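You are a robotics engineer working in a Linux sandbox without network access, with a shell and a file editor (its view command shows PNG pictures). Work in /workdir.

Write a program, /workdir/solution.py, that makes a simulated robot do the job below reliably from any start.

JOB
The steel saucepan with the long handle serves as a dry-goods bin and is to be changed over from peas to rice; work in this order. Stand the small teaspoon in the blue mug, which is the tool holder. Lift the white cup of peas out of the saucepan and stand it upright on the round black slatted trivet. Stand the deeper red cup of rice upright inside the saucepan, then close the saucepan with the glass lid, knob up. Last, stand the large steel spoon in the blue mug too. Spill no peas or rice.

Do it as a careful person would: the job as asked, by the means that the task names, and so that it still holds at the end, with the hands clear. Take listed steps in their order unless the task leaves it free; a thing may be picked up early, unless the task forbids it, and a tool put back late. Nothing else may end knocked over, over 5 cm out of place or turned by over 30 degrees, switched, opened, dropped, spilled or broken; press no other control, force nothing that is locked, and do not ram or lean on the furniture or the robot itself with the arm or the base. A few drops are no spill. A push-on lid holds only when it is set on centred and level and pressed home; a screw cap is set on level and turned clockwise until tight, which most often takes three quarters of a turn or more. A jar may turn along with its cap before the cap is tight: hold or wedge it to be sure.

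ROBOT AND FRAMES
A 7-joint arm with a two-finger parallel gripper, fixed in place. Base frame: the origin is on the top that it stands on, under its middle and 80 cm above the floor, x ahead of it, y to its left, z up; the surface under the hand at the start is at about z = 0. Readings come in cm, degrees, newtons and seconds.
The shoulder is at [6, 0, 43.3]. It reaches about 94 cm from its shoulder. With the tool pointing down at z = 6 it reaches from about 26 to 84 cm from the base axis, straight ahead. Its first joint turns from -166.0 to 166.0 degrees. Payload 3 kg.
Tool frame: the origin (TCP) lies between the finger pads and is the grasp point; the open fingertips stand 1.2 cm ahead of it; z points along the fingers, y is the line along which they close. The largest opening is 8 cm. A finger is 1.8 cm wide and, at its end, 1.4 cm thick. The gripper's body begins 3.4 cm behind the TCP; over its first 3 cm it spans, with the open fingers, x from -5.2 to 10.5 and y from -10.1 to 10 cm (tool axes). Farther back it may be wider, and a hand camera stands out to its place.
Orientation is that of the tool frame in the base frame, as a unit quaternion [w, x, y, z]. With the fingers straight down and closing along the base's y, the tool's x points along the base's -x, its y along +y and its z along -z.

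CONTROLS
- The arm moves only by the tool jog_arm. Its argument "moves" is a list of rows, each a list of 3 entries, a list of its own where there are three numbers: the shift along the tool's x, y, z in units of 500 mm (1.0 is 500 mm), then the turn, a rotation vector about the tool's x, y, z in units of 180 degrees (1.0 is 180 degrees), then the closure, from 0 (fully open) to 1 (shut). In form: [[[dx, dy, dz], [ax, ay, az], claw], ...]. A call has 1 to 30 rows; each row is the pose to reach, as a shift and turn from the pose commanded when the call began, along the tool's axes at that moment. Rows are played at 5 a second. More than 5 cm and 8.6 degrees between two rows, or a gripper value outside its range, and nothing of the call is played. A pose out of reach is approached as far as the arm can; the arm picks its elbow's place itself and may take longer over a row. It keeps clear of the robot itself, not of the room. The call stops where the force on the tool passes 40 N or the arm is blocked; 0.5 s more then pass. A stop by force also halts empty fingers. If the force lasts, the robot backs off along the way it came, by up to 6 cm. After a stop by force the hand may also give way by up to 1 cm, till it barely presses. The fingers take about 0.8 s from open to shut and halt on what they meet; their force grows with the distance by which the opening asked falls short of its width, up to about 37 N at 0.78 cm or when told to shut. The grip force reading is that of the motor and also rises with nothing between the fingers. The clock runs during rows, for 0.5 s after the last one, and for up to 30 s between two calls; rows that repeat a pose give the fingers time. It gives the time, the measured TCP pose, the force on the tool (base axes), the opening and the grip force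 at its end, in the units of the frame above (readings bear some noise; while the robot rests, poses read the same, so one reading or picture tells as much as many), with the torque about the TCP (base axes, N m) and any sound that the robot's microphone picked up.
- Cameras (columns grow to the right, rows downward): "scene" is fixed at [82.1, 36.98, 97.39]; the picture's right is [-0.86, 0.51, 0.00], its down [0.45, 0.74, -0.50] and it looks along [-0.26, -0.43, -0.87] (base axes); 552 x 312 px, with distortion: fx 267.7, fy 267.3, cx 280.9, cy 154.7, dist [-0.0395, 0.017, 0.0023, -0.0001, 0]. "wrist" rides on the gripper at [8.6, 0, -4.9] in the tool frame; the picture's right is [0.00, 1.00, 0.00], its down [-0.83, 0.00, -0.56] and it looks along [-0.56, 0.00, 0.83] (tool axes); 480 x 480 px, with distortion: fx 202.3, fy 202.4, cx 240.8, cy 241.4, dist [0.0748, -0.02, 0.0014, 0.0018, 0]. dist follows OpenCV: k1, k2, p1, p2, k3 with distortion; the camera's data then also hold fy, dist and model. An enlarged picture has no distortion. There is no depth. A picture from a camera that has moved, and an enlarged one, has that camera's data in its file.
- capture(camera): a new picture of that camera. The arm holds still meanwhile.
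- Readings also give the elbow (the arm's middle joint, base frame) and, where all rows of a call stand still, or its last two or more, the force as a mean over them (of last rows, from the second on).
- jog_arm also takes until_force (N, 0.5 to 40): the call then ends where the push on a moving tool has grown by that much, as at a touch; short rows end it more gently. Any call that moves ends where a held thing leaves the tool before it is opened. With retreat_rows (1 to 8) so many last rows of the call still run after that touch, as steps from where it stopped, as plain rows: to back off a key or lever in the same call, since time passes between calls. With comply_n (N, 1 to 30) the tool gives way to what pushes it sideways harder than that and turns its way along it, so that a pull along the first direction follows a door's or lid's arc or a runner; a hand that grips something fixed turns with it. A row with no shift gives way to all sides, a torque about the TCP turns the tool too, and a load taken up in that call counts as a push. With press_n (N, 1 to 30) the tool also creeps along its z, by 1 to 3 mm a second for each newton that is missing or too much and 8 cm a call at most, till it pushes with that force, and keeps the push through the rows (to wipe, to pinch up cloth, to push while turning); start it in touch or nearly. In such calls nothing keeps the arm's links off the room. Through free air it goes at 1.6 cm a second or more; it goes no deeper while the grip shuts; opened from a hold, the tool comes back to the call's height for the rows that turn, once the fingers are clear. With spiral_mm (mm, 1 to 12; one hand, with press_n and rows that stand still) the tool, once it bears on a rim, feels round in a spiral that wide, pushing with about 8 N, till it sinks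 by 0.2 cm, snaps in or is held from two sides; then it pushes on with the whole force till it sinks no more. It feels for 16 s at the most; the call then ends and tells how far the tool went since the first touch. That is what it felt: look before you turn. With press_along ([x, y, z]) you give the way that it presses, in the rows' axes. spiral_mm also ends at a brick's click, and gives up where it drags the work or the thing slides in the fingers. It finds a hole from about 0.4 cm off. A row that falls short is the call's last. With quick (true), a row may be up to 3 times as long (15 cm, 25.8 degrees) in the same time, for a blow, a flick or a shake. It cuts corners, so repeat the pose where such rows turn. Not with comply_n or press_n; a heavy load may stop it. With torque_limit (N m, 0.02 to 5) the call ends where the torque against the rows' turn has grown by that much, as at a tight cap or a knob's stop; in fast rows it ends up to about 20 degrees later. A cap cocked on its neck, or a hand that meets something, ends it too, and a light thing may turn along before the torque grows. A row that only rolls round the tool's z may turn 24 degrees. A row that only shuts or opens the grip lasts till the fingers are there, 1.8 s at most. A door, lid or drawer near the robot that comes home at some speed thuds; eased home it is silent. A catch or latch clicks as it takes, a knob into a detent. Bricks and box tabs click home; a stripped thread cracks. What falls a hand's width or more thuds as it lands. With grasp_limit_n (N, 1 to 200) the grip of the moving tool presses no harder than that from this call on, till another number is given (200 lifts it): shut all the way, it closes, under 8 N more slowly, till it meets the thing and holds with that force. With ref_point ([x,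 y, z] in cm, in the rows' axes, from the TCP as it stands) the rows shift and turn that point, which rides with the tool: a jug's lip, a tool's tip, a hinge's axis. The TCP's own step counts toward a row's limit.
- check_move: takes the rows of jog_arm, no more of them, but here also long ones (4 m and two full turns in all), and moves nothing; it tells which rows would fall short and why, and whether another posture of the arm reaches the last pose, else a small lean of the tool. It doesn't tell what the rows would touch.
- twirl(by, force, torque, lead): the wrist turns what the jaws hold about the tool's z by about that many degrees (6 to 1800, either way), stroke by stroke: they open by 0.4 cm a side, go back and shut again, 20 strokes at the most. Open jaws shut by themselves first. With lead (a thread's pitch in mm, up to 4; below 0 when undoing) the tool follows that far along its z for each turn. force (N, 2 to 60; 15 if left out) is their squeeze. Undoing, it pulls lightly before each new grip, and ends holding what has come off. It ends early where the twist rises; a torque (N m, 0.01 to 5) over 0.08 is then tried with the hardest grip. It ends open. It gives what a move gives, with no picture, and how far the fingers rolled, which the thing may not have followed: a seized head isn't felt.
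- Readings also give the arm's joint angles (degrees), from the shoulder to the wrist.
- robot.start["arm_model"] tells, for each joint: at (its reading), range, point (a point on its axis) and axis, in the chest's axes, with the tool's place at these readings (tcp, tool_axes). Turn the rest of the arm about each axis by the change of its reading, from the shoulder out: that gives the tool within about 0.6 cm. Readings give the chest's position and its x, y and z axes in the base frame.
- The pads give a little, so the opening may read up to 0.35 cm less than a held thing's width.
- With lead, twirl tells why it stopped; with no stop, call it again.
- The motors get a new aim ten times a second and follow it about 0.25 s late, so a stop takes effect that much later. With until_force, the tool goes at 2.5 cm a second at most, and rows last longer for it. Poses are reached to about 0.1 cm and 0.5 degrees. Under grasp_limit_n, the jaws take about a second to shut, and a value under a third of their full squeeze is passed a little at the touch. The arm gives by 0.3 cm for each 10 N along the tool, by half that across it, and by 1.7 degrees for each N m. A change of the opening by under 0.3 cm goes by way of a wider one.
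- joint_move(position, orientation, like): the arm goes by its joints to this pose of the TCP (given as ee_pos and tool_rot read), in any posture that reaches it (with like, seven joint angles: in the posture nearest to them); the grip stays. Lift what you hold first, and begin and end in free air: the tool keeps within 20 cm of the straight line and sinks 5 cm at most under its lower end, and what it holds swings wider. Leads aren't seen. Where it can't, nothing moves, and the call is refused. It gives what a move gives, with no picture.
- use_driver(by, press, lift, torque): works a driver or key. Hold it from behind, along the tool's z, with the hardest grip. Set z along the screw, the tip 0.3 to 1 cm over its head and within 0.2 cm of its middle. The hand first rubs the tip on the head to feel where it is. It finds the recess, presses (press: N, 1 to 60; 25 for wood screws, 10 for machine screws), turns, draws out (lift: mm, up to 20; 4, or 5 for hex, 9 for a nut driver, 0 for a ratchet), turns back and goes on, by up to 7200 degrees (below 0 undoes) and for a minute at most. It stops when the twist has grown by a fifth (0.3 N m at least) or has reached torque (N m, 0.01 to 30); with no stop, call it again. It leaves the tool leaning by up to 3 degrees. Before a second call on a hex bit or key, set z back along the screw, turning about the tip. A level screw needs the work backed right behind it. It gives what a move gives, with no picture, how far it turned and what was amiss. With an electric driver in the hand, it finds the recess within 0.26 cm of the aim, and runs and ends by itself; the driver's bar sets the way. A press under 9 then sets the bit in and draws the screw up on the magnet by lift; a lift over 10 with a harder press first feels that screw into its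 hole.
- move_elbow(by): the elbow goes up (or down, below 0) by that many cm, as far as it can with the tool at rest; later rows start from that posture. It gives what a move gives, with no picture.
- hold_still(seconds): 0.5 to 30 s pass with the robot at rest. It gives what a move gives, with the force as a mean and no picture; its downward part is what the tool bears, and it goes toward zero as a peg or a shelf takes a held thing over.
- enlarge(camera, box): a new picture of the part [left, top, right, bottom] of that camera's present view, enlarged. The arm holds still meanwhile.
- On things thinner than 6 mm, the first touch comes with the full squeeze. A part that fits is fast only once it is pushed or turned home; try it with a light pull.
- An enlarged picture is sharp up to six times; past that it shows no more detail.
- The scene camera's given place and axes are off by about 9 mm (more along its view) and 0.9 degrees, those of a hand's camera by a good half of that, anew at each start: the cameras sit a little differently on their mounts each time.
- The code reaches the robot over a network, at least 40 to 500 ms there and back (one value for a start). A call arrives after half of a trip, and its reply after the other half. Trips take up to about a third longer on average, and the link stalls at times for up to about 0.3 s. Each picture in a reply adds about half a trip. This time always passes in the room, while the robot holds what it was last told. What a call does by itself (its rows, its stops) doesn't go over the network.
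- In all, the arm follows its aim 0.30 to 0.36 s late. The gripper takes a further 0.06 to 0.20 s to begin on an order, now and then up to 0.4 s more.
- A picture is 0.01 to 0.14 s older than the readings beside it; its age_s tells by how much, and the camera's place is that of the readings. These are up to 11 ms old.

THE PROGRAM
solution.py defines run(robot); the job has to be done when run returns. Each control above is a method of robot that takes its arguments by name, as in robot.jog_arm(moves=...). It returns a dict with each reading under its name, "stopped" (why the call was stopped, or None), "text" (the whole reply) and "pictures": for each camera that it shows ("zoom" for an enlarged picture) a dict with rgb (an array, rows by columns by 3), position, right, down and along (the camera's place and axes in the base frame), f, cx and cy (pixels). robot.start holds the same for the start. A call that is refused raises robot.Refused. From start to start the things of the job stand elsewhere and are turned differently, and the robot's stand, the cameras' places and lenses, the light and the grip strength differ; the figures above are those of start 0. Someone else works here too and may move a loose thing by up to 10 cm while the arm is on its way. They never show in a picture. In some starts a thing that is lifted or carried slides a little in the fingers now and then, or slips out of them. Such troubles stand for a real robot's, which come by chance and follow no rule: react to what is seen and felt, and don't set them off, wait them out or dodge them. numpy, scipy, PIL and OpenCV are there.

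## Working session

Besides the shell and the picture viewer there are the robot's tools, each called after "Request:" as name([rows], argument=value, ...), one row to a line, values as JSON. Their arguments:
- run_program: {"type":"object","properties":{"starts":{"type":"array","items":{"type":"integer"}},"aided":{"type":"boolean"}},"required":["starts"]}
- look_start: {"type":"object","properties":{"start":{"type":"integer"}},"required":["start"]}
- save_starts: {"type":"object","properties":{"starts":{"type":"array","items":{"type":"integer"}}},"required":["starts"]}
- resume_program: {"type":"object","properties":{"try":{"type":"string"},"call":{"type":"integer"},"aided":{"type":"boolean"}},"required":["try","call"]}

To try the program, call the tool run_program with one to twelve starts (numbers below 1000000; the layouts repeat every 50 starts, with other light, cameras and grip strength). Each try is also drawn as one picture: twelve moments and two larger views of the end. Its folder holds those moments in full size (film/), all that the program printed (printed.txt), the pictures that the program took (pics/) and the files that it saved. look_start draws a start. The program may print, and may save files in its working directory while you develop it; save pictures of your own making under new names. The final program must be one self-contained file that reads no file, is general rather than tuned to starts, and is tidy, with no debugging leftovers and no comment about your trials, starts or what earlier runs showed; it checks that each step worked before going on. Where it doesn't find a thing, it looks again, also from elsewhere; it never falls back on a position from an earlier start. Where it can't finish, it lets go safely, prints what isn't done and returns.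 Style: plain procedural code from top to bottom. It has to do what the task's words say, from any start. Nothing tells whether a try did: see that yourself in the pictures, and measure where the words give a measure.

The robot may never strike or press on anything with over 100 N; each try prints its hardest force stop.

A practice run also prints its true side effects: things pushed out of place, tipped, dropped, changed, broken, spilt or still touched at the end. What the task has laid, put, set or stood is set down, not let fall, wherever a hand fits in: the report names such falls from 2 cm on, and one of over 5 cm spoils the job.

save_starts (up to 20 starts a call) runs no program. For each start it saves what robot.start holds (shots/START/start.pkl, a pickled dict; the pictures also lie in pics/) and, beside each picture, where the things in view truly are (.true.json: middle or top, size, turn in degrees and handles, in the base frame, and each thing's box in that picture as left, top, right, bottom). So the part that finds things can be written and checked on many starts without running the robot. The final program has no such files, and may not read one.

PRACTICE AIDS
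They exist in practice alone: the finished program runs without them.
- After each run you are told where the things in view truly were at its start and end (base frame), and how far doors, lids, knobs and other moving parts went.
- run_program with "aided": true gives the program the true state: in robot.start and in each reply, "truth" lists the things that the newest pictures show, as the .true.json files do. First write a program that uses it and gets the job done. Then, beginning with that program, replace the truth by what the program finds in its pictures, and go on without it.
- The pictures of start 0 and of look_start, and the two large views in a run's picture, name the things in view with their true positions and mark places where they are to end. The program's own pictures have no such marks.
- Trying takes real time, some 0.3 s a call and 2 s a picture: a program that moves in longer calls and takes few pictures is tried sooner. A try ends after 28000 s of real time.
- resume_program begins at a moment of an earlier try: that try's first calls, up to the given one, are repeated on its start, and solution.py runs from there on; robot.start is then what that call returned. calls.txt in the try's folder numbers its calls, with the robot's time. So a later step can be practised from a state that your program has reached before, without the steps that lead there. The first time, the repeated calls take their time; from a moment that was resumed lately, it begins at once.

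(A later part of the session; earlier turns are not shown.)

```bash
cd /workdir; cat dev/parts/3_arm.py dev/parts/4_find.py
```

```text
# ---------------------------------------------------------------- the arm and the room it needs

SHOULDER = np.array([6.0, 0.0, 43.3])
ARM_LENGTH, HAND_LENGTH, WRIST_OFFSET = 71.9, 20.7, 8.8
FINGERTIP = 1.2
FULL_GRIP = 200
FINGERS_TOGETHER = 0.2

# The hand as balls in the tool frame: x, y, z, radius.
HAND = np.array([(x, y, z, r) for x in (-3.1, 3.1) for y in np.linspace(-10.1, 10.1, 9) for z, r in ((-3.4, 0), (-9.3, 1.2))]
                + [(x, y, z, 0) for x in (-5.2, 7, 10.5) for y in (-4, 0, 4) for z in (-3.4, -9)]
                + [(0, 0, z, 5.5) for z in (-13, -18, -24)])


def outward(place):
    return bearing(place[:3] - SHOULDER)


def distance(place):
    return span(place[:3] - SHOULDER)


def wrist_yaw(yaw, place):
    """The same yaw, counted from the middle of the range that the wrist has at that place."""
    return outward(place) + 45 + wrap(yaw - outward(place) - 45)


def wrist_place(tool):
    along = axes(tool)[:, 2]
    top = tool[:3] - HAND_LENGTH * along
    inward = np.cross(along, np.cross(SHOULDER - top, along))
    return top + WRIST_OFFSET * inward / np.linalg.norm(inward)


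def in_reach(*poses, spare=0.4, wrist_turn=158):
    return all(np.linalg.norm(wrist_place(tool) - SHOULDER) < ARM_LENGTH - spare
               and abs(tool[3] - outward(tool) - 45) < wrist_turn for tool in poses)


def obstacles(job, without=()):
    """The cylinders of all things that stand or lie about."""
    rows = [np.c_[placed(BULK[name][:, :3], spot), BULK[name][:, 3]]
            for name, spot in job.spots.items() if name not in without and name != job.held]
    if job.in_mug and "mug" not in without:
        rows.append([[*job.spots["mug"][:2], 20 * SPOON_SCALE[job.in_mug[-1]], 5.5]])
    return np.vstack(rows)


def gap(balls, cylinders):
    beside = np.maximum(span(balls[:, None] - cylinders) - cylinders[:, 3], 0)
    above = np.maximum(balls[:, None, 2] - cylinders[:, 2], 0)
    return np.min(np.hypot(beside, above) - balls[:, 3:])


def carried(balls, tool):
    return np.c_[tool[:3] + balls[:, :3] @ axes(tool).T, balls[:, 3]]


def clearance(job, poses, opening=0.0, touching=()):
    """How near hand, wrist and forearm come to anything at these poses. The fingers may meet what touching names."""
    everything, untouched = obstacles(job), obstacles(job, touching)
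    fingers = np.array([(0, side * (opening / 2 + out), z, 1) for side in (-1, 1) for out, z in ((0.6, 0.2), (1.4, -2.4))])
    least = np.inf
    for tool in poses:
        wrist = wrist_place(tool)
        forearm = [(*(wrist + part * (SHOULDER - wrist)), 6.5) for part in (0, 0.1, 0.2, 0.3)]
        body = np.vstack([carried(HAND, tool), forearm])
        least = min(least, gap(body, everything), np.min(body[:, 2] - body[:, 3]), gap(carried(fingers, tool), untouched))
    return least


def between(start, stops, step, turn):
    """Poses from start through the stops, no farther apart than step and turn."""
    path = []
    for stop in stops:
        change = stop - start
        count = max(np.linalg.norm(change[:3]) / step, (abs(change[3]) + np.hypot(*change[4:])) / turn, 0.5)
        path += list(np.linspace(start, stop, int(np.ceil(count - 1e-6)) + 1)[1:])
        start = stop
    return path


def as_rows(job, path):
    """Poses as rows of a call; the rotation vectors run on past half a turn without a jump."""
    frame, rows, last = axes(job.tool), [], np.zeros(3)
    for tool in path:
        turn = Rotation.from_matrix(frame.T @ axes(tool)).as_rotvec() / np.pi
        last = min(turn, turn * (1 - 2 / max(np.linalg.norm(turn), 1e-6)), key=lambda way: np.linalg.norm(way - last))
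        rows.append([((tool[:3] - job.tool[:3]) @ frame / 50).tolist(), last.tolist(), 1 - job.opening / 8])
    return rows


def note(job, reply, yaw_near):
    w, x, y, z = reply["tool_rot"]
    job.reply = reply
    job.tool = pose_with_axes(reply["ee_pos"], Rotation.from_quat([x, y, z, w]).as_matrix(), yaw_near)


def jog(job, *stops, step=3.8, turn=7.5, rest=1, **options):
    """Move through the poses; False if a force or the arm's reach ended the move."""
    path = list(stops) or [job.tool]
    while path:
        path = between(job.tool, path, step, turn)
        part, path = path[:20], path[20:]
        note(job, job.robot.jog_arm(moves=as_rows(job, part + part[-1:] * (0 if path else rest)), **options), part[-1][3])
        if job.held and (not holds(job) or "left the tool" in str(job.reply["stopped"])):
            lost, job.held = job.held, None
            raise Trouble(f"the {lost} slipped out of the fingers")
        if job.reply["stopped"] or "out of reach" in job.reply["text"]:
            return False
    return True


def go(job, *stops, **options):
    if not jog(job, *stops, **options):
        raise Trouble(f"the arm was held up ({job.reply['stopped'] or 'out of reach'})")


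def touch(job, stop, force, step=0.15):
    """Feel towards a pose; True if something was met on the way."""
    return not jog(job, stop, step=step, until_force=force) and bool(job.reply["stopped"])


def grip(job, force=FULL_GRIP):
    job.opening = 0.0
    jog(job, rest=3, grasp_limit_n=force)


def holds(job):
    least, most = GRIP_WIDTHS[job.held]
    return least < job.reply["grip_width"] < most


def release(job, opening):
    job.held, job.load, job.opening = None, None, opening
    jog(job, rest=3, grasp_limit_n=FULL_GRIP)


def withdraw(job, shift):
    """Take the fingers out of a narrow place, then open them and rise."""
    go(job, shifted(job.tool, shift), step=1)
    job.opening = 8.0
    go(job, shifted(job.tool, 8 * UP))


def route(job, goal):
    """The lowest way up, across and down to a pose on which the hand and what it holds stay clear."""
    lowest = max(job.tool[2], goal[2])
    for height in np.arange(lowest, max(lowest, 40) + 1, 3):
        stops = [shifted(tool, (height - tool[2]) * UP) for tool in (job.tool, goal)]
        across = stops[:1] + between(stops[0], stops[1:], 3, 12)
        least = clearance(job, across, 8)
        if job.held:
            balls = np.vstack([carried(job.load, tool) for tool in across])
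            least = min(least, gap(balls, obstacles(job)), np.min(balls[:, 2] - balls[:, 3]))
        if least > 2:
            break
    return stops + [goal]


def arm_can(job, stops):
    """Ask the robot whether its joints allow the way through these poses."""
    reply = job.robot.check_move(moves=as_rows(job, between(job.tool, stops, 25, 40)[:30]))
    return "every row is in reach" in reply["text"]


def travel(job, goal):
    if np.linalg.norm(goal[:3] - job.tool[:3]) < 2 and np.abs(goal[3:] - job.tool[3:]).max() < 8:
        go(job, goal)
    else:
        go(job, *route(job, goal))
        note(job, job.robot.move_elbow(by=30), goal[3])


def straighten_arm(job):
    """Near its base the arm may wind its shoulder round; unwind it high over the counter."""
    if not job.held and abs(job.reply["joint angles"][2]) > 50:
        jog(job, shifted(job.tool, max(0, 40 - job.tool[2]) * UP))
        home = pose(50 * unit(job.edge[3] - 90) + 42 * UP, job.edge[3] - 45)
        x, y, z, w = Rotation.from_matrix(axes(home)).as_quat().tolist()
        like = [job.edge[3] - 90, 10, 0, 110, 0, 60, -45]
        note(job, job.robot.joint_move(position=home[:3].tolist(), orientation=[w, x, y, z], like=like), home[3])


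def choose(job, plans):
    """Of (cost, poses), the poses of the cheapest that the arm can travel to and follow; None if there is none."""
    for _, poses in sorted(plans, key=lambda plan: plan[0])[:25]:
        if arm_can(job, route(job, poses[0]) + poses[1:]):
            return poses
    return None


def effort(job, tool):
    """A cost for a pose: leaning the hand, and turning it from where it is."""
    return np.hypot(*tool[4:]) / 20 + abs(tool[3] - job.tool[3]) / 300


# ---------------------------------------------------------------- finding things

SEEN = 0.42     # the agreement from which a thing counts as found

# Distance from the base, bearing, height, yaw and lean (camera up) of the poses that overlook the counter.
OVERLOOKS = [(58, 18, 42, -90, 12), (48, 15, 43, 0, 14), (50, -10, 43, 0, 14),
             (62, -8, 42, 90, 15), (52, 0, 42, 180, 25), (74, 8, 38, 180, 42)]


def look(job):
    """A view of the hand camera, without the parts that the fingers or a held cup hide."""
    view = read_view(job.robot.capture(camera="wrist")["pictures"]["wrist"], job.mount)
    finger = np.array([(x, job.reply["grip_width"] / 2 + y, z, 0) for x in (-1.1, 1.1)
                       for y, z in ((-0.1, 1.3), (1.6, 1.3), (-0.1, -3), (3, -3))])
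    for balls in [finger, finger * [1, -1, 1, 1]] + ([job.load] if job.held in CUP_WALLS else []):
        at = pixels(view, carried(balls, job.tool)[:, :3])
        cv2.fillConvexPoly(view.layers, cv2.convexHull(np.int32([at.real, at.imag]).T.copy()), 0)
    return view


def overlook(job, heading, stations):
    views = []
    for radius, side, height, yaw, lean in stations:
        yaw += heading + side
        jog(job, pose(radius * unit(heading + side) + height * UP, yaw, lean * unit(yaw + 180)))
        views.append(look(job))
    return views


def coloured_spot(views, name, around):
    grid = level_grid(around, 55, 4.5)
    share = colour_share(views, name, grid)
    return np.r_[grid[np.unravel_index(share.argmax(), share.shape)][:2], 0, 0]


def taken_by_others(job, name):
    """The places where other things would mislead the search for this one."""
    alike = {"lid": ["trivet"], "trivet": ["lid"], "pea cup": ["rice cup", "mug"], "rice cup": ["mug"]}
    others = ["lid", "trivet", "saucepan", *SPOON_SCALE] if name in SPOON_SCALE else alike.get(name, [])
    return [(placed(cylinder[None, :3], job.spots[other])[0], cylinder[3] + 0.3)
            for other in others if other != name and other != job.held and other in job.spots
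            for cylinder in BULK[other] if cylinder[3] > 1]


def counter_edge(views, spots):
    """The counter's front edge, which runs past the trivet and the lid: a point on it and the bearing across it."""
    middle = (spots["trivet"][:3] + spots["lid"][:3]) / 2
    across = bearing(spots["lid"] - spots["trivet"]) + 90
    if unit(across) @ (middle - spots["saucepan"][:3]) < 0:
        across += 180
    line = np.linspace([0, -35, 0], [0, 35, 0], 60)
    (offset, across), score = climb(
        views, lambda trials: [placed(line, np.c_[middle + trials[:, :1] * unit(trials[:, 1]), trials[:, 1]])],
        [14, across], (0.35, 0.6), 34)
    return np.r_[middle + offset * unit(across), across], score


def depth(job, places):
    """How far places lie in from the counter's front edge."""
    return (job.edge[:3] - places[..., :3]) @ unit(job.edge[3])


def read_survey(job, views, middle):
    """Find all things and the hand camera's true mount; returns the names of what stayed doubtful."""
    job.spots = spots = {name: coloured_spot(views, name, middle) for name in COLOUR_CHANNEL}
    spots["saucepan"] = spots["pea cup"].copy()
    spots["pea cup"][2] = PAN_FLOOR
    job.mount = calibrate(views, spots, job.mount, 18)
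    first = search(views, "trivet", middle, 60)[0]
    second = search(views, "trivet", middle, 60, [(first, 10)])[0]
    slats = [np.linalg.norm(edges_from_above(views, level_grid(spot, 5, TRIVET_TOP)).mean((0, 1))) for spot in (first, second)]
    spots["trivet"], spots["lid"] = (first, second) if slats[0] > slats[1] else (second, first)
    job.mount = calibrate(views, spots, job.mount, 7)
    scores = {name: max(refine([view], name, spot)[1] for view in views) for name, spot in spots.items()}
    job.edge, scores["counter's edge"] = counter_edge(views, spots)
    for name in SPOON_SCALE:
        spots[name], scores[name] = search(views, name, middle, 42, taken_by_others(job, name))
    return [name for name, score in scores.items() if score < 0.9 * SEEN]


def survey(job):
    scene = job.robot.start["pictures"]["scene"]
    watched = scene["position"] - scene["along"] * scene["position"][2] / scene["along"][2]
    go(job, shifted(job.tool, (43 - job.tool[2]) * UP))
    views = overlook(job, bearing(watched) - 10, OVERLOOKS[1:2])
    heading = bearing(coloured_spot(views + [read_view(scene, np.zeros(6))], "pea cup", watched)) + 10
    for swing in (0, 14, -14):
        doubtful = read_survey(job, overlook(job, heading + swing, OVERLOOKS), 65 * unit(heading))
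        if not doubtful:
            return
    raise Trouble("not found: " + ", ".join(doubtful))


def viewpoints(job, place, away):
    """Plans for poses that have a place in the middle of the picture, best from a side other than those in away."""
    plans = []
    for yaw, lean, far in product(range(-90, 181, 45), (-40, -20, 0, 20), (30, 40, 52)):
        yaw += outward(place)
        tool = pose(place, yaw, lean * unit(yaw))
        tool[:3] -= axes(tool) @ ([8.6, 0, -4.9] + far * np.array([-0.45, 0, 0.89]))
        if tool[2] > 20 and distance(tool) > 32 and depth(job, tool) < 42 and in_reach(tool, spare=2):
            near = sum(max(0, 25 - np.linalg.norm(tool[:3] - other[:3])) for other in away)
            plans.append((far / 10 + abs(lean + 25) / 25 + near / 4 + abs(tool[3] - job.tool[3]) / 300, [tool]))
    return plans


def sight(job, views, name, half, feet):
    """Search the views for a thing with its foot at one of those heights, and note where it is."""
    around = job.spots[name]
    fits = [search(views, name, np.r_[around[:2], foot, 0], half, taken_by_others(job, name)) for foot in feet]
    spot, score = max(fits, key=lambda fit: fit[1])
    if score > SEEN:
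        job.spots[name] = spot
    return score > SEEN


def locate(job, name):
    """Find a thing near where it was last seen; failing that, look from elsewhere and farther around."""
    if sight(job, [look(job)], name, 12, job.spots[name][2:3]):
        return
    feet = {"lid": (0, LID_SEAT), "pea cup": (0, TRIVET_TOP), "rice cup": (0, PAN_FLOOR)}.get(name, (0,))
    stood, views = [job.tool], []
    for half in (14, 25, 45, 45):
        poses = choose(job, viewpoints(job, job.spots[name][:3], stood))
        if poses:
            travel(job, poses[0])
            stood.append(job.tool)
            views.append(look(job))
            if sight(job, views[-1:], name, half, feet) or sight(job, views, name, half, feet):
                return
    raise Trouble(f"the {name} is not to be seen")


def check_unmoved(job, name):
    """A last look from close by, before the hand acts on where a thing was seen."""
    views, spot = [look(job)], job.spots[name]
    found, score = search(views, name, spot, 11, taken_by_others(job, name))
    if span(found - spot) > 1 and score > max(SEEN, refine(views, name, spot)[1]) + 0.1:
        job.spots[name] = found
        raise Trouble(f"the {name} has moved")


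def line_up(job, name, planner, *details):
    """Go to the first pose of a plan, look at the thing from there and plan anew, until the thing stays where it was seen."""
    for _ in range(4):
        poses, before = planner(job, *details), job.spots[name]
        if poses is None:
            break
        travel(job, poses[0])
        locate(job, name)
        poses = span(job.spots[name] - before) < 1.5 and planner(job, *details)
        if poses:
            travel(job, poses[0])
            return poses
    raise Trouble(f"the hand finds no way to the {name}")
```

```bash
cd /workdir; cat dev/parts/5_skills.py
```

```text
# ---------------------------------------------------------------- cups and lid: take and set down

HOVER = 10 * UP


def lower(job, goal):
    """Go down into a narrow place, and stop at anything that is in the way."""
    if not jog(job, goal, step=1.5, until_force=5) and job.tool[2] > goal[2] + 0.5:
        raise Trouble("something is in the hand's way")


def front_bias(job, tool):
    """A cost for a hand that reaches in behind the things, where the stove and the kitchen's other things stand."""
    return depth(job, carried(HAND, tool)).max() / 10


def plan_cup_pinch(job, name):
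    radius, height, slope = CUP_WALLS[name]
    plans = []
    for side, flip in product(job.edge[3] + np.arange(-60, 61, 15), (-90, 90)):
        place = job.spots[name][:3] + radius * unit(side) + height * UP
        tool = pose(place, wrist_yaw(side + flip, place), -slope * unit(side))
        if in_reach(tool):
            room = clearance(job, [tool], 2.2, [name, "saucepan"] if name == "pea cup" else [name])
            towards_lid = -unit(tool[3]) @ unit(bearing(job.spots["lid"] - job.spots["trivet"]))
            if room > 0.2:
                plans.append((front_bias(job, tool) - min(room, 2) - towards_lid, [shifted(tool, HOVER), tool]))
    return choose(job, plans)


def plan_knob_grasp(job):
    place = job.spots["lid"][:3] + KNOB_HEIGHT * UP
    plans = []
    for yaw, lean in product(outward(place) + np.arange(-90, 181, 30), (0, 12, 22, 30, 36, 42)):
        tool = pose(place, yaw, -lean * unit(yaw))
        if in_reach(tool) and clearance(job, [tool], 7, ["lid"]) > 0.6:
            plans.append((effort(job, tool), [shifted(tool, HOVER), tool]))
    return choose(job, plans)


def take(job, name, poses, opening):
    """Close on a cup or on the lid at the last of the poses, and lift it a little."""
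    job.opening = opening
    go(job, poses[0], rest=3, grasp_limit_n=FULL_GRIP)
    lower(job, poses[-1])
    check_unmoved(job, name)
    grip(job)
    top, radius = BULK[name][0, 2:]
    hull = placed(np.vstack([ring(radius, 0, 24), ring(radius, top, 24)]), job.spots[name])
    across = axes(job.tool)[:, 0]    # the fingers centre the thing only along the line on which they close
    job.held, job.grasp = name, (shifted(poses[-1], across * (across @ (job.tool - poses[-1])[:3])), job.spots[name])
    job.load = np.c_[(hull - poses[-1][:3]) @ axes(poses[-1]), np.zeros(len(hull))]
    go(job, shifted(job.tool, 2 * UP), step=0.5)


def plan_set_down(job, support, height, above):
    """Poses that stand the held thing, as level as it was taken, at that height over the middle of the support."""
    grasp, spot = job.grasp
    plans = []
    for swing in range(-180, 180, 15):
        turn = turning(UP, swing)
        place = job.spots[support][:3] + height * UP + turn @ (grasp[:3] - spot[:3])
        tool = pose(place, wrist_yaw(grasp[3] + swing, place), turn[:2, :2] @ grasp[4:])
        room = clearance(job, [tool], job.reply["grip_width"] + 2, [support, "rice cup"]) if in_reach(tool) else 0
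        if room > 0.2:
            cost = effort(job, tool) + front_bias(job, tool) / 3 - min(room, 2) + max(0, 30 - span(place)) / 5
            plans.append((cost, [shifted(tool, above * UP), tool]))
    return choose(job, plans)


def set_down(job, support, height, above, opening):
    name = job.held
    _, goal = line_up(job, support, plan_set_down, support, height, above)
    lower(job, shifted(goal, 1.5 * UP))
    check_unmoved(job, support)
    if not touch(job, shifted(goal, -1.2 * UP), 4):
        raise Trouble(f"the {support} is not under the {name}")
    job.spots[name] = np.r_[job.spots[support][:2], height, 0]
    release(job, opening)
    withdraw(job, 4 * UP)


def stands_on(job, name, support, height, within):
    return span(job.spots[name] - job.spots[support]) < within and job.spots[name][2] == height


def move_cup(job, name, support, height, above):
    if job.held != name:
        take(job, name, line_up(job, name, plan_cup_pinch, name), 2.2)
    set_down(job, support, height, above, 2.0)
    locate(job, name)
    if not stands_on(job, name, support, height, 3.5):
        raise Trouble(f"the {name} does not stand in the middle of the {support}")


# ---------------------------------------------------------------- sliding things along the counter


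def fingertip_pose(point, yaw, lean):
    """The pose, camera up by the lean, in which the lowest edge of the fingertips is at a point."""
    tool = pose(point, yaw, -lean * unit(yaw))
    return shifted(tool, -axes(tool) @ [-0.9 * np.sign(lean), 0, FINGERTIP])


def drag(job, name, force, planner, *details):
    """Press the shut fingertips onto a thing and slide it."""
    hover, start, end = line_up(job, name, planner, *details)
    job.opening = FINGERS_TOGETHER
    go(job, hover, rest=3, grasp_limit_n=FULL_GRIP)
    lower(job, shifted(start, 1.5 * UP))
    check_unmoved(job, name)
    if touch(job, shifted(start, -1.0 * UP), 2):
        press = dict(press_n=force, press_along=(-UP @ axes(job.tool)).tolist())
        jog(job, rest=5, **press)
        jog(job, shifted(end, (job.tool[2] - end[2]) * UP), step=0.6, turn=2.5, rest=2, **press)
    withdraw(job, 3 * UP)
    locate(job, name)


def plan_lid_drag(job):
    lid = job.spots["lid"]
    plans = []
    for aside, lean, goal in product((0, -15, 15, -30, 30), (30, 36, 42), (81, 83, 84.5)):
        pull = outward(lid) + 180 + aside
        shift = (distance(lid) - goal) / np.cos(np.radians(aside)) * unit(pull)
        start = fingertip_pose(lid[:3] + 8.45 * unit(pull) + 1.15 * UP, wrist_yaw(pull - aside / 2, lid), lean)
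        slide = between(start, [shifted(start, shift)], 2, 8)
        rims = np.array([(*(lid[:3] + tool[:3] - start[:3]), 9) for tool in slide])
        if distance(lid) > goal and in_reach(start) and 7 < depth(job, rims[-1]) < 18.5:
            room = clearance(job, [start] + slide, 0, ["lid"])
            crowded = max(0, 0.5 - gap(rims, obstacles(job, ["lid"])))
            if room > 0.3:
                cost = abs(aside) / 15 + lean / 12 + goal / 3 + 3 * crowded
                plans.append((cost, [shifted(start, HOVER), start, slide[-1]]))
    return choose(job, plans)


# ---------------------------------------------------------------- spoons

PINCH_AHEAD = 0.8    # how far ahead of the tool's origin the fingers have a spoon
PRESS_POINTS = [(6.2, 0.7), (-6.5, 0.3)]    # along the large spoon, and height: in the bowl or on the handle

# A hold on a spoon: the sides of the hand that the bowl may be on (1: the camera's), how far from its end the handle
# is pinched, and the angle to which it is raised.
HOLDS_FOR_MUG = {"teaspoon": ((-1, 1), 3.2, 64), "large spoon": ((-1, 1), 4.2, 64)}


def section(name, pinch):
    """The width of a lying spoon, and the height of its edges, that far from the handle's end."""
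    length, half, top = SPOON_SIDE.T * SPOON_SCALE[name]
    return 1.95 * np.interp(pinch, length - length[0], half), np.interp(pinch, length - length[0], top) - 0.1


def pinch_plans(job, name, spot, hold, margin=0.0):
    sides, pinch, _ = hold
    width, height = section(name, pinch)
    place = placed(np.array([[pinch - 9.5 * SPOON_SCALE[name], 0, max(FINGERTIP, height + PINCH_AHEAD)]]), spot)[0]
    plans = []
    for rank, side in enumerate(sides):
        tool = pose(place, wrist_yaw(spot[3] + 90 + 90 * side, place))
        swung = [pose(place, tool[3] + way * 8 * margin) for way in (-1, 1)]
        if in_reach(*swung, spare=0.4 + margin) and depth(job, place) > 1.5 + margin:
            room = clearance(job, [tool], width + 1.2, [name])
            if room > 0.5 + margin / 2:
                plans.append((rank - min(room, 3) / 2, [shifted(tool, HOVER), tool]))
    return plans


def plan_pinch(job, name, hold):
    return choose(job, pinch_plans(job, name, job.spots[name], hold))


def spoon_room(job, name, spot):
    """How near a spoon lying at that spot comes to other things or to the edges of the free strip of the counter."""
    balls = np.c_[placed(BULK[name][:, :3] * [1, 1, 0], spot), BULK[name][:, 3]]
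    inward = depth(job, balls)
    return min(gap(balls, obstacles(job, [name])), inward.min() - 1, 25 - inward.max())


def plan_spoon_drag(job, name):
    """The shortest slide that brings a spoon to where its handle can be pinched."""
    spot, scale = job.spots[name], SPOON_SCALE[name]
    least = min(0.6, spoon_room(job, name, spot) - 0.2)
    slides = sorted(product(range(-26, 13, 2), range(-14, 15, 2), PRESS_POINTS),
                    key=lambda slide: np.hypot(*slide[:2]) + 4 * PRESS_POINTS.index(slide[2]))
    for ahead, left, (along, height) in slides:
        shift = ahead * unit(outward(spot)) + left * unit(outward(spot) + 90)
        point = placed(scale * np.array([[along, 0, height]]), spot)[0]
        stages = [spot + np.r_[part * shift, 0] for part in np.linspace(1, 0.1, 10)]
        if (depth(job, point) < 2 or spoon_room(job, name, stages[0]) < 1
                or not pinch_plans(job, name, stages[0], HOLDS_FOR_MUG[name], 1.5)
                or any(spoon_room(job, name, stage) < least for stage in stages)):
            continue
        plans = []
        for yaw, lean in product(outward(point) + np.arange(-90, 196, 15), (0, 20, 32, 40)):
            start = fingertip_pose(point, yaw, lean)
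            end = shifted(start, shift)
            room = clearance(job, [start] + between(start, [end], 4, 15), 0, [name]) if in_reach(start, end) else 0
            if room > 0.5:
                plans.append((effort(job, start) - min(room, 2), [shifted(start, HOVER), start, end]))
        poses = choose(job, plans)
        if poses:
            return poses
    return None


def held_points(job, points, hinges):
    """Points of the held spoon in the tool frame. A hinge is its angle from level, the place of the pinch and its skew."""
    hinges = np.asarray(hinges, float)[..., None, :]
    along = points[:, 0] + 9.5 * SPOON_SCALE[job.held] - hinges[..., 1]
    above = points[:, 2] - section(job.held, hinges[..., 1])[1]
    cos, sin = np.cos(np.radians(hinges[..., 0])), np.sin(np.radians(hinges[..., 0]))
    return np.stack([job.side * (along * cos + above * sin), points[:, 1] + along * np.radians(hinges[..., 2]),
                     PINCH_AHEAD + along * sin - above * cos], -1)


def hanging_depth(job, hinges):
    """How far the held spoon reaches ahead of the tool's origin."""
    return held_points(job, OUTLINES[job.held][0], hinges)[..., 2].max(-1)


def set_hinge(job, hinge):
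    job.hinge = np.array(hinge, float)
    job.load = np.c_[held_points(job, BULK[job.held][:, :3] * [1, 1, 0.5], hinge), BULK[job.held][:, 3]]


def measure_hinge(job, view):
    """See how the spoon sits in the fingers."""
    outline, frame = OUTLINES[job.held][0], axes(job.tool)
    edge = outline[15:-15] if job.hinge[0] > 0 else np.vstack([outline[-22:-1], outline[:22]])
    hinge, score = climb([view], lambda hinges: [job.tool[:3] + held_points(job, edge, hinges) @ frame.T],
                         job.hinge, (2.5, 0.12 if job.side * job.hinge[0] > 0 else 0, 0.4), 9)
    if score > SEEN:
        set_hinge(job, hinge)
    return score > SEEN


def pinch_lightly(job, name, low, width):
    """Press a spoon flat, then close on its edges so lightly that it can swing in the fingers."""
    touch(job, low, 3)
    go(job, shifted(low, 1.0 * UP), step=0.2)
    job.opening = width + 1.2
    jog(job, rest=2)
    touch(job, shifted(low, -0.6 * (low[2] <= FINGERTIP) * UP), 2)
    for _ in range(10):
        job.opening = width
        if not jog(job, rest=3) and job.tool[2] > low[2] + 0.1:
            break
        if 1.2 < job.reply["finger_force"] < 3.6:
            return
        job.opening, width = width + 0.5, width + min(job.reply["finger_force"] - 2.4, 5) / 80
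        jog(job, rest=2)
    release(job, width + 1.2)
    raise Trouble(f"the fingers get no hold on the {name}")


def take_spoon(job, name, hold):
    """Pinch the handle, raise it with the bowl left on the counter, and hold the spoon fast at that angle."""
    for _ in range(4):
        if plan_pinch(job, name, hold):
            break
        if plan_pinch(job, name, HOLDS_FOR_MUG[name]):
            take_spoon(job, name, HOLDS_FOR_MUG[name])
            lay_down(job, hold)
        else:
            drag(job, name, 4, plan_spoon_drag, name)
    hover, low = line_up(job, name, plan_pinch, name, hold)
    job.opening = FINGERS_TOGETHER
    go(job, hover, rest=3, grasp_limit_n=FULL_GRIP)
    lower(job, shifted(low, 1.2 * UP))
    check_unmoved(job, name)
    pinch_lightly(job, name, low, section(name, hold[1])[0])
    job.held, job.side = name, 1 if abs(wrap(low[3] - job.spots[name][3])) > 90 else -1
    set_hinge(job, [hold[2], hold[1], 0])
    go(job, shifted(job.tool, (hanging_depth(job, job.hinge) - PINCH_AHEAD) * UP), step=0.8, rest=3)
    grip(job)
    measure_hinge(job, look(job))
    go(job, shifted(job.tool, 2 * UP))


def plan_lay_down(job, hold):
    """Poses that lay the held spoon on a free spot, clear of the lid's way, where it can be taken with that hold."""
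    name, lean = job.held, job.hinge[0] - np.clip(job.hinge[0], -55, 55)
    plans = []
    for far, inward, turn in product(range(46, 76, 3), (7, 11, 15, 19), range(0, 360, 30)):
        place = SHOULDER * [1, 1, 0] + far * unit(job.edge[3] - 90)
        spot = np.r_[place + (depth(job, place) - inward) * unit(job.edge[3]), job.edge[3] + turn]
        room = min(spoon_room(job, name, spot), 72 - distance(placed(SPOON_SIDE * SPOON_SCALE[name], spot)).max())
        if room < 1 or not pinch_plans(job, name, spot, hold, 1.5):
            continue
        for cost, (_, low) in pinch_plans(job, name, spot, ((job.side,), job.hinge[1], 0), 0.5):
            start = pose(low, low[3], lean * unit(spot[3]))
            start[2] -= np.min(held_points(job, OUTLINES[name][0], job.hinge) @ axes(start)[2]) + low[2]
            plans.append((cost - min(room, 4) + effort(job, start), [shifted(start, 3 * UP), start, low]))
    return choose(job, plans)


def lay_down(job, hold):
    name, poses = job.held, plan_lay_down(job, hold)
    if poses is None:
        raise Trouble(f"there is no room to lay the {name} down")
    above, start, low = poses
    travel(job, above)
    go(job, start, step=1)
    grip(job, 1)
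    yaw = low[3] + 90 + 90 * job.side
    job.held, job.spots[name] = None, np.r_[low[:2] + (9.5 * SPOON_SCALE[name] - job.hinge[1]) * unit(yaw)[:2], 0, yaw]
    jog(job, shifted(low, 0.4 * UP), step=0.8, turn=3, until_force=10)
    release(job, section(name, job.hinge[1])[0] + 1.2)
    withdraw(job, 3 * UP)
    locate(job, name)


def plan_into_mug(job):
    """Poses to see the mug from and to lower the held spoon into it, with its handle leaning back a little."""
    mug = job.spots["mug"]
    tip = held_points(job, SPOON_SIDE[-1:] * SPOON_SCALE[job.held], job.hinge)[0]
    slant = np.degrees(np.arctan2(job.side * tip[0], tip[2] - PINCH_AHEAD))
    plans = []
    for swing, tilt in product(range(-90, 91, 15), (4, 8, 12, 16, 20)):
        heading = outward(mug) + swing
        tool = pose(mug, wrist_yaw(heading + 90 - 90 * job.side, mug), (slant + tilt) * unit(heading))
        ahead = 1.0 if job.in_mug else tilt / 7 - 2
        aside = 0.7 * np.sin(2.1 * job.attempt) * len(job.in_mug)
        tool[:3] += ahead * unit(heading) + aside * unit(heading + 90) + MUG_FLOOR * UP - axes(tool) @ tip
        if in_reach(tool, shifted(tool, -1.5 * UP)) and clearance(job, [tool], 3, ["mug"]) > 0.5:
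            above = shifted(tool, (11 + 5 * len(job.in_mug)) * UP)
            plans.append((abs(swing) / 30 + abs(tilt - 7) / 4, [shifted(above, -8 * (job.side > 0) * unit(heading)), above, tool]))
    return choose(job, plans)


def stand_spoon(job, name):
    if job.held == name and not plan_into_mug(job):
        lay_down(job, HOLDS_FOR_MUG[name])
    if job.held != name:
        take_spoon(job, name, HOLDS_FOR_MUG[name])
    line_up(job, "mug", plan_into_mug)
    measure_hinge(job, look(job))
    poses = plan_into_mug(job)
    if poses is None:
        raise Trouble("the hand finds no way to the mug")
    go(job, poses[1])
    if not touch(job, shifted(poses[2], -2.5 * UP), 2, 0.4) or job.tool[2] > poses[2][2] + 1.5:
        go(job, shifted(job.tool, (poses[1][2] - job.tool[2]) * UP), step=1.5)
        raise Trouble(f"the {name} does not go down onto the mug's floor")
    check_unmoved(job, "mug")
    release(job, 3.0)
    job.in_mug.append(name)
    del job.spots[name]
    withdraw(job, -4 * axes(job.tool)[:, 2])
```

```bash
cd /workdir; cat dev/parts/6_walk.py dev/parts/7_run.py; cat dev/log.py dev/build.sh dev/v.sh dev/q.sh
```

```text
# ---------------------------------------------------------------- a lid beyond the hand's reach
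#
# The large spoon, held by its bowl, walks it closer: the handle's end slips under the rim, twists to raise it, and
# swings the lid about its far edge, to the left and to the right by turns.

HOLD_FOR_WALKING = ((-1,), 15.7, -62)
SKIRT = 8.05    # the radius of the ring on which the lid stands
SLIDE_OFF = 0.5    # how far the lid slides down the handle in a stroke
HANDLE_END = ring(0.6, 0, 24) + [-8.9, 0, 0]


def wedge_pose(job, edge, toward, heading, pitch, twist=0.0):
    """The pose in which the handle's end rests on the counter, with its foremost point towards a bearing at the edge."""
    hinge = np.r_[-pitch - 45, job.hinge[1:]]
    frame = turning(UP, heading) @ turning([0, 1, 0], pitch) @ turning([1, 0, 0], twist) @ turning([0, 1, 0], hinge[0])
    frame = frame * [1, -1, -1]
    end = held_points(job, HANDLE_END, hinge) @ frame.T
    front = end[np.argmax(end @ unit(toward))]
    return pose_with_axes(np.r_[edge[:2] - front[:2], -end[:, 2].min()], frame, heading + 180)


def plan_wait_at_lid(job):
    """Poses that set the handle's end down in front of the lid."""
    lid, plans = job.spots["lid"], []
    for aside, radius in product((-30, -20, -10, 0, 10), (14, 18, 22)):
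        heading = outward(lid) + aside
        edge = lid[:3] - radius * unit(heading)
        tool = wedge_pose(job, edge, heading, heading, 22)
        if depth(job, edge) > 2 and in_reach(tool) and clearance(job, [tool], 4) > 1:
            plans.append((abs(aside + 10) + radius, [shifted(tool, 5 * UP), tool]))
    return choose(job, plans)


def stroke_poses(job, toward, swing, heading, twist):
    """The poses of one stroke, which comes at the lid's middle along a bearing and then swings that bearing round."""
    far_edge = job.spots["lid"][:3] + SKIRT * unit(toward)
    # How much of the swing is done, how far the handle's end is from the lid's middle, its pitch, how much it is twisted.
    stages = [(0, 11, 20, 0), (0, 10, 17, 0), (0, 8.05, 17, 0), (0, 8.05, 17, 0.5), (0, 8.05, 17, 1), (0.33, 8.05, 17, 1),
              (0.67, 8.05, 17, 1), (1, 8.05, 17, 1), (1, 8.1, 17, 0.5), (1, 8.2, 17, 0), (1, 11, 17, 0), (1, 12, 22, 0)]
    return [wedge_pose(job, far_edge - (SKIRT + radius) * unit(toward + swing * done), toward + swing * done, heading, pitch,
                       twist * twisted) for done, radius, pitch, twisted in stages]


def remoteness(job, centre):
    """A cost for the lid's place: far away, or off the free lane along the counter's front."""
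    crowding = max(0, 3 - gap(np.array([[*centre[:3], 9]]), obstacles(job, ["lid"])))
    return distance(centre) + 0.04 * (depth(job, centre) - 10) ** 2 + 2 * crowding


def plan_stroke(job):
    """The poses of the most useful stroke that the arm can make."""
    centre, ahead = job.spots["lid"][:3], outward(job.spots["lid"])
    strokes = []
    for toward, swing in product(ahead + np.arange(-90, 91, 5), (-28, -18, 18, 28)):
        after = centre + (SKIRT + SLIDE_OFF) * unit(toward) - SKIRT * unit(toward + swing)
        inward = depth(job, centre + SKIRT * unit(toward) - 20 * unit(toward + np.array([0, swing])))
        if inward.min() > 0.8 and inward.max() < 26 and 5 < depth(job, after) < 18:
            cost = remoteness(job, after)
            for heading, twist in product(ahead + np.arange(-40, 41, 10), (-35, 35)):
                slant = np.sign(twist) * (toward + np.array([0, swing]) - heading)    # positive: the raised edge is the inner one
                if slant.min() > -35 and slant.max() < 55:
                    strokes.append((cost + max(0, abs(slant - 10).max() - 20) / 60, toward, swing, heading, twist))
    for _, *stroke in sorted(strokes):
        if in_reach(*stroke_poses(job, *stroke)[2:5:2], spare=0.1, wrist_turn=175):
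            poses = stroke_poses(job, *stroke)
            if clearance(job, poses, 4) > 0.5 and arm_can(job, poses[:1] + poses[2:8]):
                job.stroke = (round(stroke[0] - ahead), stroke[1], round(stroke[2] - ahead), stroke[3], (centre + (SKIRT + SLIDE_OFF) * unit(stroke[0]) - SKIRT * unit(stroke[0] + stroke[1])).round(1))
                return poses
    return None


def measure_resting_spoon(job, view):
    """See where the fingers have the bowl, while the handle's end rests on the counter."""
    outline, frame = OUTLINES[job.held][0], axes(job.tool)
    edge = np.vstack([outline[-19:-1], outline[:19]])
    pinches, angles = np.linspace(13, 18, 11), np.arange(-85, -45, 0.25)
    heights = held_points(job, HANDLE_END, [(angle, pinch, 0) for pinch in pinches for angle in angles]) @ frame[2] + job.tool[2]
    resting = angles[abs(heights.min(1)).reshape(len(pinches), -1).argmin(1)]

    def hinges(trials):
        return np.c_[np.interp(trials[:, 0], pinches, resting), trials]

    best, score = climb([view], lambda trials: [job.tool[:3] + held_points(job, edge, hinges(trials)) @ frame.T],
                        job.hinge[1:], (0.15, 0.5), 7)
    set_hinge(job, hinges(np.array([best if score > SEEN else job.hinge[1:]]))[0])
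    return score > SEEN


def walk_lid(job):
    if job.held and job.hinge[0] > 0:
        lay_down(job, HOLD_FOR_WALKING)
    if not job.held:
        take_spoon(job, "large spoon", HOLD_FOR_WALKING)
    _, rest = line_up(job, "lid", plan_wait_at_lid)
    go(job, rest, step=1)
    farthest = distance(job.spots["lid"]) + 1.5
    for _ in range(40):
        grip(job, 1)
        go(job, rest, step=0.8, rest=2)
        grip(job)
        view = look(job)
        measure_resting_spoon(job, view)
        if not sight(job, [view], "lid", 12, (0,)):
            raise Trouble("the lid is not in sight of the spoon")
        if distance(job.spots["lid"]) < 91:
            return
        poses = distance(job.spots["lid"]) < farthest and plan_stroke(job)
        if not poses:
            break
        *poses, rest = poses
        go(job, shifted(job.tool, 2 * UP), shifted(poses[0], 2.5 * UP), step=2, turn=6)
        go(job, *poses[:5], step=0.7, turn=5)
        go(job, *poses[5:], step=0.7, turn=6)
    raise Trouble("the lid is beyond the reach of the spoon")


# ---------------------------------------------------------------- the job

TRIES = 10


def close_saucepan(job):
    if job.held != "lid":
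        fetch_lid(job)
        take(job, "lid", line_up(job, "lid", plan_knob_grasp), 7.0)
    set_down(job, "saucepan", LID_SEAT, 5, 7.0)
    locate(job, "lid")
    if not stands_on(job, "lid", "saucepan", LID_SEAT, 0.7):
        raise Trouble("the lid does not sit squarely on the saucepan")


def fetch_lid(job):
    """Bring the lid to where the hand reaches its knob."""
    for _ in range(6):
        if distance(job.spots["lid"]) > 90 and not plan_lid_drag(job):
            walk_lid(job)
        if job.held:
            lay_down(job, HOLDS_FOR_MUG[job.held])
        if plan_knob_grasp(job):
            return
        drag(job, "lid", 10, plan_lid_drag)


def back_off(job):
    if job.tool[2] < 30:
        jog(job, shifted(job.tool, 6 * UP), step=1.5)
    if not job.held:
        job.opening = 8.0
        jog(job, shifted(job.tool, (6 if job.tool[2] < 20 else 0) * UP), grasp_limit_n=FULL_GRIP)


def carry_out(job, step, *details):
    for job.attempt in range(TRIES):
        try:
            if job.attempt:
                back_off(job)
            if job.spots:
                straighten_arm(job)
            return step(job, *details)
        except Trouble as trouble:
            if job.attempt == TRIES - 1:
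                raise
            print(f"Trying again: {trouble}.")


def run(robot):
    job = SimpleNamespace(robot=robot, mount=np.zeros(6), spots={}, in_mug=[], held=None, load=None, opening=8.0)
    joints = robot.start["joint angles"]
    note(job, robot.start, joints[0] + joints[2] - joints[6])
    steps = [("looking over the counter", survey),
             ("teaspoon into the mug", stand_spoon, "teaspoon"),
             ("pea cup onto the trivet", move_cup, "pea cup", "trivet", TRIVET_TOP, 5),
             ("rice cup into the saucepan", move_cup, "rice cup", "saucepan", PAN_FLOOR, 11),
             ("lid onto the saucepan", close_saucepan),
             ("large spoon into the mug", stand_spoon, "large spoon")]
    try:
        while steps:
            carry_out(job, *steps[0][1:])
            steps.pop(0)
    except (Trouble, robot.Refused) as trouble:
        print(f"Stopped: {trouble}. Not done: {', '.join(step[0] for step in steps)}.")


# ======== development wrapper (not part of the final program)
import sys as _sys, time as _time, json as _json
_LOG = open("log.txt", "w"); _T = {}; _N = [0]
def L(*a):
    print(*a, file=_LOG, flush=True)
def _r(v, n=1): return np.round(np.asarray(v, float), n).tolist()
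class _Spy:
    def __init__(s, robot): s._r = robot; s.start = robot.start; s.Refused = robot.Refused
    def __getattr__(s, name):
        f = getattr(s._r, name)
        def call(**k):
            r = f(**k); _N[0] += 1
            fr = _sys._getframe(1); chain = []
            while fr and len(chain) < 5: chain.append(fr.f_code.co_name); fr = fr.f_back
            chain = [c for c in chain if c not in ('jog', 'go', 'carry_out', '_run', 'run', 'w')]
            if name == 'check_move':
                if "every row is in reach" not in r['text']: L(_N[0], 'check', chain[2:3], r['text'][:170].replace('\n', ' '))
                return r
            ch = []
            for t in r.get('truth', []):
                if t['name'] in ('teaspoon', 'spoon', 'mug', 'cup of peas', 'cup of rice', 'saucepan', 'saucepan lid', 'trivet'):
                    v = (t['centre'], t['yaw'], t['tilt'])
                    o = _T.get(t['name'])
                    if o is None or np.abs(np.subtract(o[0], v[0])).max() > .15 or abs(o[2] - v[2]) > 1: ch.append(f"{t['name']}{v}".replace(' ', '')); _T[t['name']] = v
            if name == 'jog_arm':
                L(_N[0], '<'.join(chain[:2]), {a: b for a, b in k.items() if a not in ('moves', 'press_along')} or '', _r(r['ee_pos'], 2), 'F', _r(r['contact_force']), 'w', r['grip_width'], ('f%.1f' % r['finger_force'] if 0.4 < r['finger_force'] < 30 else ''), ('J%s' % np.round(r['joint angles']).astype(int).tolist() if 'travel' in chain[:1] and abs(r['joint angles'][2]) > 45 else ''), r['stopped'] or '', 'OOR' if 'out of reach' in r['text'] else '', [l for l in r['text'].split('\n') if 'sound' in l or 'heard' in l] or '', *ch)
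            else: L(_N[0], name, *ch)
            return r
        return call
def TRUE(name): return _T.get(name)
def _wrap(name, show):
    f = globals()[name]
    def w(*a, **k):
        t = _time.time(); r = f(*a, **k); L('   *', name, show(a, r), '%.1fs' % (_time.time() - t)); return r
    globals()[name] = w
_wrap('search', lambda a, r: (a[1], _r(r[0], 2), round(float(r[1]), 2)))
_wrap('read_survey', lambda a, r: (r, _r(a[0].mount, 2), _r(a[0].edge)))
_wrap('climb', lambda a, r: 0) if 0 else 0
_wrap('measure_hinge', lambda a, r: (bool(r), _r(a[0].hinge, 2)))
_wrap('measure_resting_spoon', lambda a, r: (bool(r), _r(a[0].hinge, 2)))
_wrap('plan_stroke', lambda a, r: r and a[0].stroke)
for _n in [n for n in list(globals()) if n.startswith('plan_') and n != 'plan_stroke']:
    _wrap(_n, lambda a, r: r and [_r(p) for p in r[1:]] if isinstance(r, list) else r)
_run = run
def run(robot):
    _run(_Spy(robot))
#!/bin/bash
cd /workdir; cat dev/parts/*.py "$@" > solution.py; python3 -m py_compile solution.py && wc -l solution.py
#!/bin/bash
# view a log: v.sh RUN [from-regex] [lines]
f=$(ls -d /workdir/runs/$1*|head -1)/log.txt
sed -e 's/stopped in row \([0-9]*\): the force on the tool changed by as much as was asked; the commanded pose now lies on the row.s line, as far along as the tool got/TOUCH r\1/' -e "s/'grasp_limit_n': /g/; s/'until_force': /u/; s/'press_n': /p/; s/, /,/g; s/  */ /g" $f | grep -v '^[0-9]* capture$' | sed -n "/${2:-read_survey}/,\$p" | head -${3:-70} | cut -c1-${4:-200}
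#!/bin/bash
# compact view of a log: q.sh RUN [from-regex] [lines] [width]
/workdir/dev/v.sh "$1" "${2:-read_survey}" 2000 ${4:-170} | grep -v -E 'plan_.*\[\[|check \[|move_elbow$|^[0-9]* (travel|withdraw|back_off|pinch_lightly)[^(JO]*$' | sed -E 's/ F \[[^]]*\]//; s/<[a-z_]*//; s/ [0-9.]*s$//; s/stopped in row [0-9]*: //; s/; the commanded pose is now the measured one//' | head -${3:-70}
```

```bash
cd /workdir; ls runs | tail -12; cat dev/pic.py dev/tile.py dev/ed.py dev/t_lid.py dev/slips.sh dev/w.sh; ls runs/045_start31 runs/045_start31/pics | head -70 | tr '\n' ' '; df -h /workdir | tail -1
```

```text
039_start3
040_start14
041_start14
041_start19
042_start14
043_start14
043_start19
044_start32
045_start14
045_start19
045_start22
045_start31
import sys,glob,re
# pic.py RUN call... -> file names of the captures at those call numbers
d=sorted(glob.glob('/workdir/runs/%s*'%sys.argv[1]))[0]
caps=[int(l.split()[0]) for l in open(d+'/calls.txt') if 'capture' in l]
files=sorted(glob.glob(d+'/pics/*_wrist.png'),key=lambda f:int(re.findall(r'(\d+)_wrist',f)[0]))[1:]
for c in sys.argv[2:]:
    k=min(range(len(caps)),key=lambda i:abs(caps[i]-int(c))); print(files[k])
import sys,cv2,numpy as np,os
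def tile(files,out,cols=3,scale=1.0,label=True):
    ims=[]
    for f in files:
        im=cv2.imread(f) if isinstance(f,str) else f
        if scale!=1: im=cv2.resize(im,None,fx=scale,fy=scale,interpolation=cv2.INTER_AREA if scale<1 else cv2.INTER_CUBIC)
        if label and isinstance(f,str): cv2.putText(im,os.path.basename(f)[:-4],(3,14),0,0.45,(0,255,255),1)
        ims.append(im)
    H=max(i.shape[0] for i in ims);W=max(i.shape[1] for i in ims)
    rows=(len(ims)+cols-1)//cols
    o=np.zeros((rows*H,cols*W,3),np.uint8)
    for k,im in enumerate(ims): o[k//cols*H:k//cols*H+im.shape[0],k%cols*W:k%cols*W+im.shape[1]]=im
    cv2.imwrite(out,o)
if __name__=='__main__':
    tile(sys.argv[4:],sys.argv[1],int(sys.argv[2]),float(sys.argv[3]))
G,V,A,F,S,W,R=['/workdir/dev/parts/'+n for n in ('1_geometry.py','2_vision.py','3_arm.py','4_find.py','5_skills.py','6_walk.py','7_run.py')]
def sub(p, a, b):
    s=open(p).read(); assert s.count(a)==1, (p,s.count(a),a); open(p,'w').write(s.replace(a,b))
def fn(p, name, text):
    """replace a top-level function"""
    import re
    s=open(p).read(); m=re.search(r'^def %s\(.*?(?=^\n\n\S|\Z)'%name, s, re.S|re.M); assert m, name
    open(p,'w').write(s[:m.start()]+text.lstrip('\n')+s[m.end():])

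def run(robot):
    robot = _Spy(robot)
    job = SimpleNamespace(robot=robot, mount=np.zeros(6), spots={}, in_mug=[], held=None, load=None, opening=8.0)
    joints = robot.start["joint angles"]
    note(job, robot.start, joints[0] + joints[2] - joints[6])
    try:
        carry_out(job, survey)
        carry_out(job, stand_spoon, "teaspoon")
        carry_out(job, fetch_lid)
    except Trouble as t: print(t)
#!/bin/bash
for r in "$@"; do echo "== $r"; /workdir/dev/v.sh $r read_survey 3000 260 | grep -E '^[0-9]* (grip<pinch|pinch_lightly.* f[0-9]|take_spoon<[a-z_]* \[)|left the tool|its limit' | sed -E 's/ F \[[^]]*\]//; s/; the commanded pose is now the measured one//; s/stopped in//; s/<[a-z_]*//; s/the held thing //; s/\(the readings.*stop\)//; s/ \[[-0-9.]*,[-0-9.]*,/ [z /' | cut -c1-130; done
#!/bin/bash
# strokes of a run: seen?, hinge, width, lid seen, stroke, then the lid's tilt/push at lift
for r in "$@"; do for d in /workdir/runs/$r*; do echo "== $d"; /workdir/dev/v.sh $(basename $d) read_survey 9000 400 | python3 -c "
import sys,re
out='';w='';tilt='';lid=None;st=None;on=False
for l in sys.stdin:
    l=l.strip()
    m=re.search(r' w ([\d.]+)',l)
    if m: w=m.group(1)
    m=re.search(r'saucepanlid\(\[([-\d.]+),([-\d.]+),([\d.]+)\],[-\d.]+,(\d+)',l)
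    pass
    if 'measure_rest' in l:
        on=True; print(out); m=re.search(r'\((\w)\w*,\[[-\d.]+,(.*)\]',l); out='%s %s w%s'%(m.group(1),m.group(2),w)
    elif on and 'search (\'lid' in l: m=re.search(r'lid.,\[([-\d.]*),([-\d.]*),',l); out+=' L%.1f,%.1f'%(float(m.group(1)),float(m.group(2)))
    elif 'plan_stroke' in l: out+=' '+re.sub(r'.*stroke ','',l).replace('array','').replace(',0. ]','').replace(' ','').replace(',([',' >').split(')')[0]
    elif 'walk_lid' in l and re.search('stopped|OOR|TOUCH',l): out+='\n   !'+re.sub(r'; the commanded.*?one','',l)[:200]
print(out)"; done; done
runs/045_start31: calls.txt film film.png log.txt pics printed.txt solution.py  runs/045_start31/pics: 000_scene.json 000_scene.png 000_wrist.json 000_wrist.png 003_wrist.json 003_wrist.png 006_wrist.json 006_wrist.png 008_wrist.json 008_wrist.png 011_wrist.json 011_wrist.png 013_wrist.json 013_wrist.png 016_wrist.json 016_wrist.png 018_wrist.json 018_wrist.png 025_wrist.json 025_wrist.png 031_wrist.json 031_wrist.png 070_wrist.json 070_wrist.png 077_wrist.json 077_wrist.png 084_wrist.json 084_wrist.png 091_wrist.json 091_wrist.png 097_wrist.json 097_wrist.png 103_wrist.json 103_wrist.png 118_wrist.json 118_wrist.png 123_wrist.json 123_wrist.png 126_wrist.json 126_wrist.png 137_wrist.json 137_wrist.png 140_wrist.json 140_wrist.png 151_wrist.json 151_wrist.png 154_wrist.json 154_wrist.png 166_wrist.json 166_wrist.png 171_wrist.json 171_wrist.png /dev/vda        252G  1.7G   80G   2% /
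```

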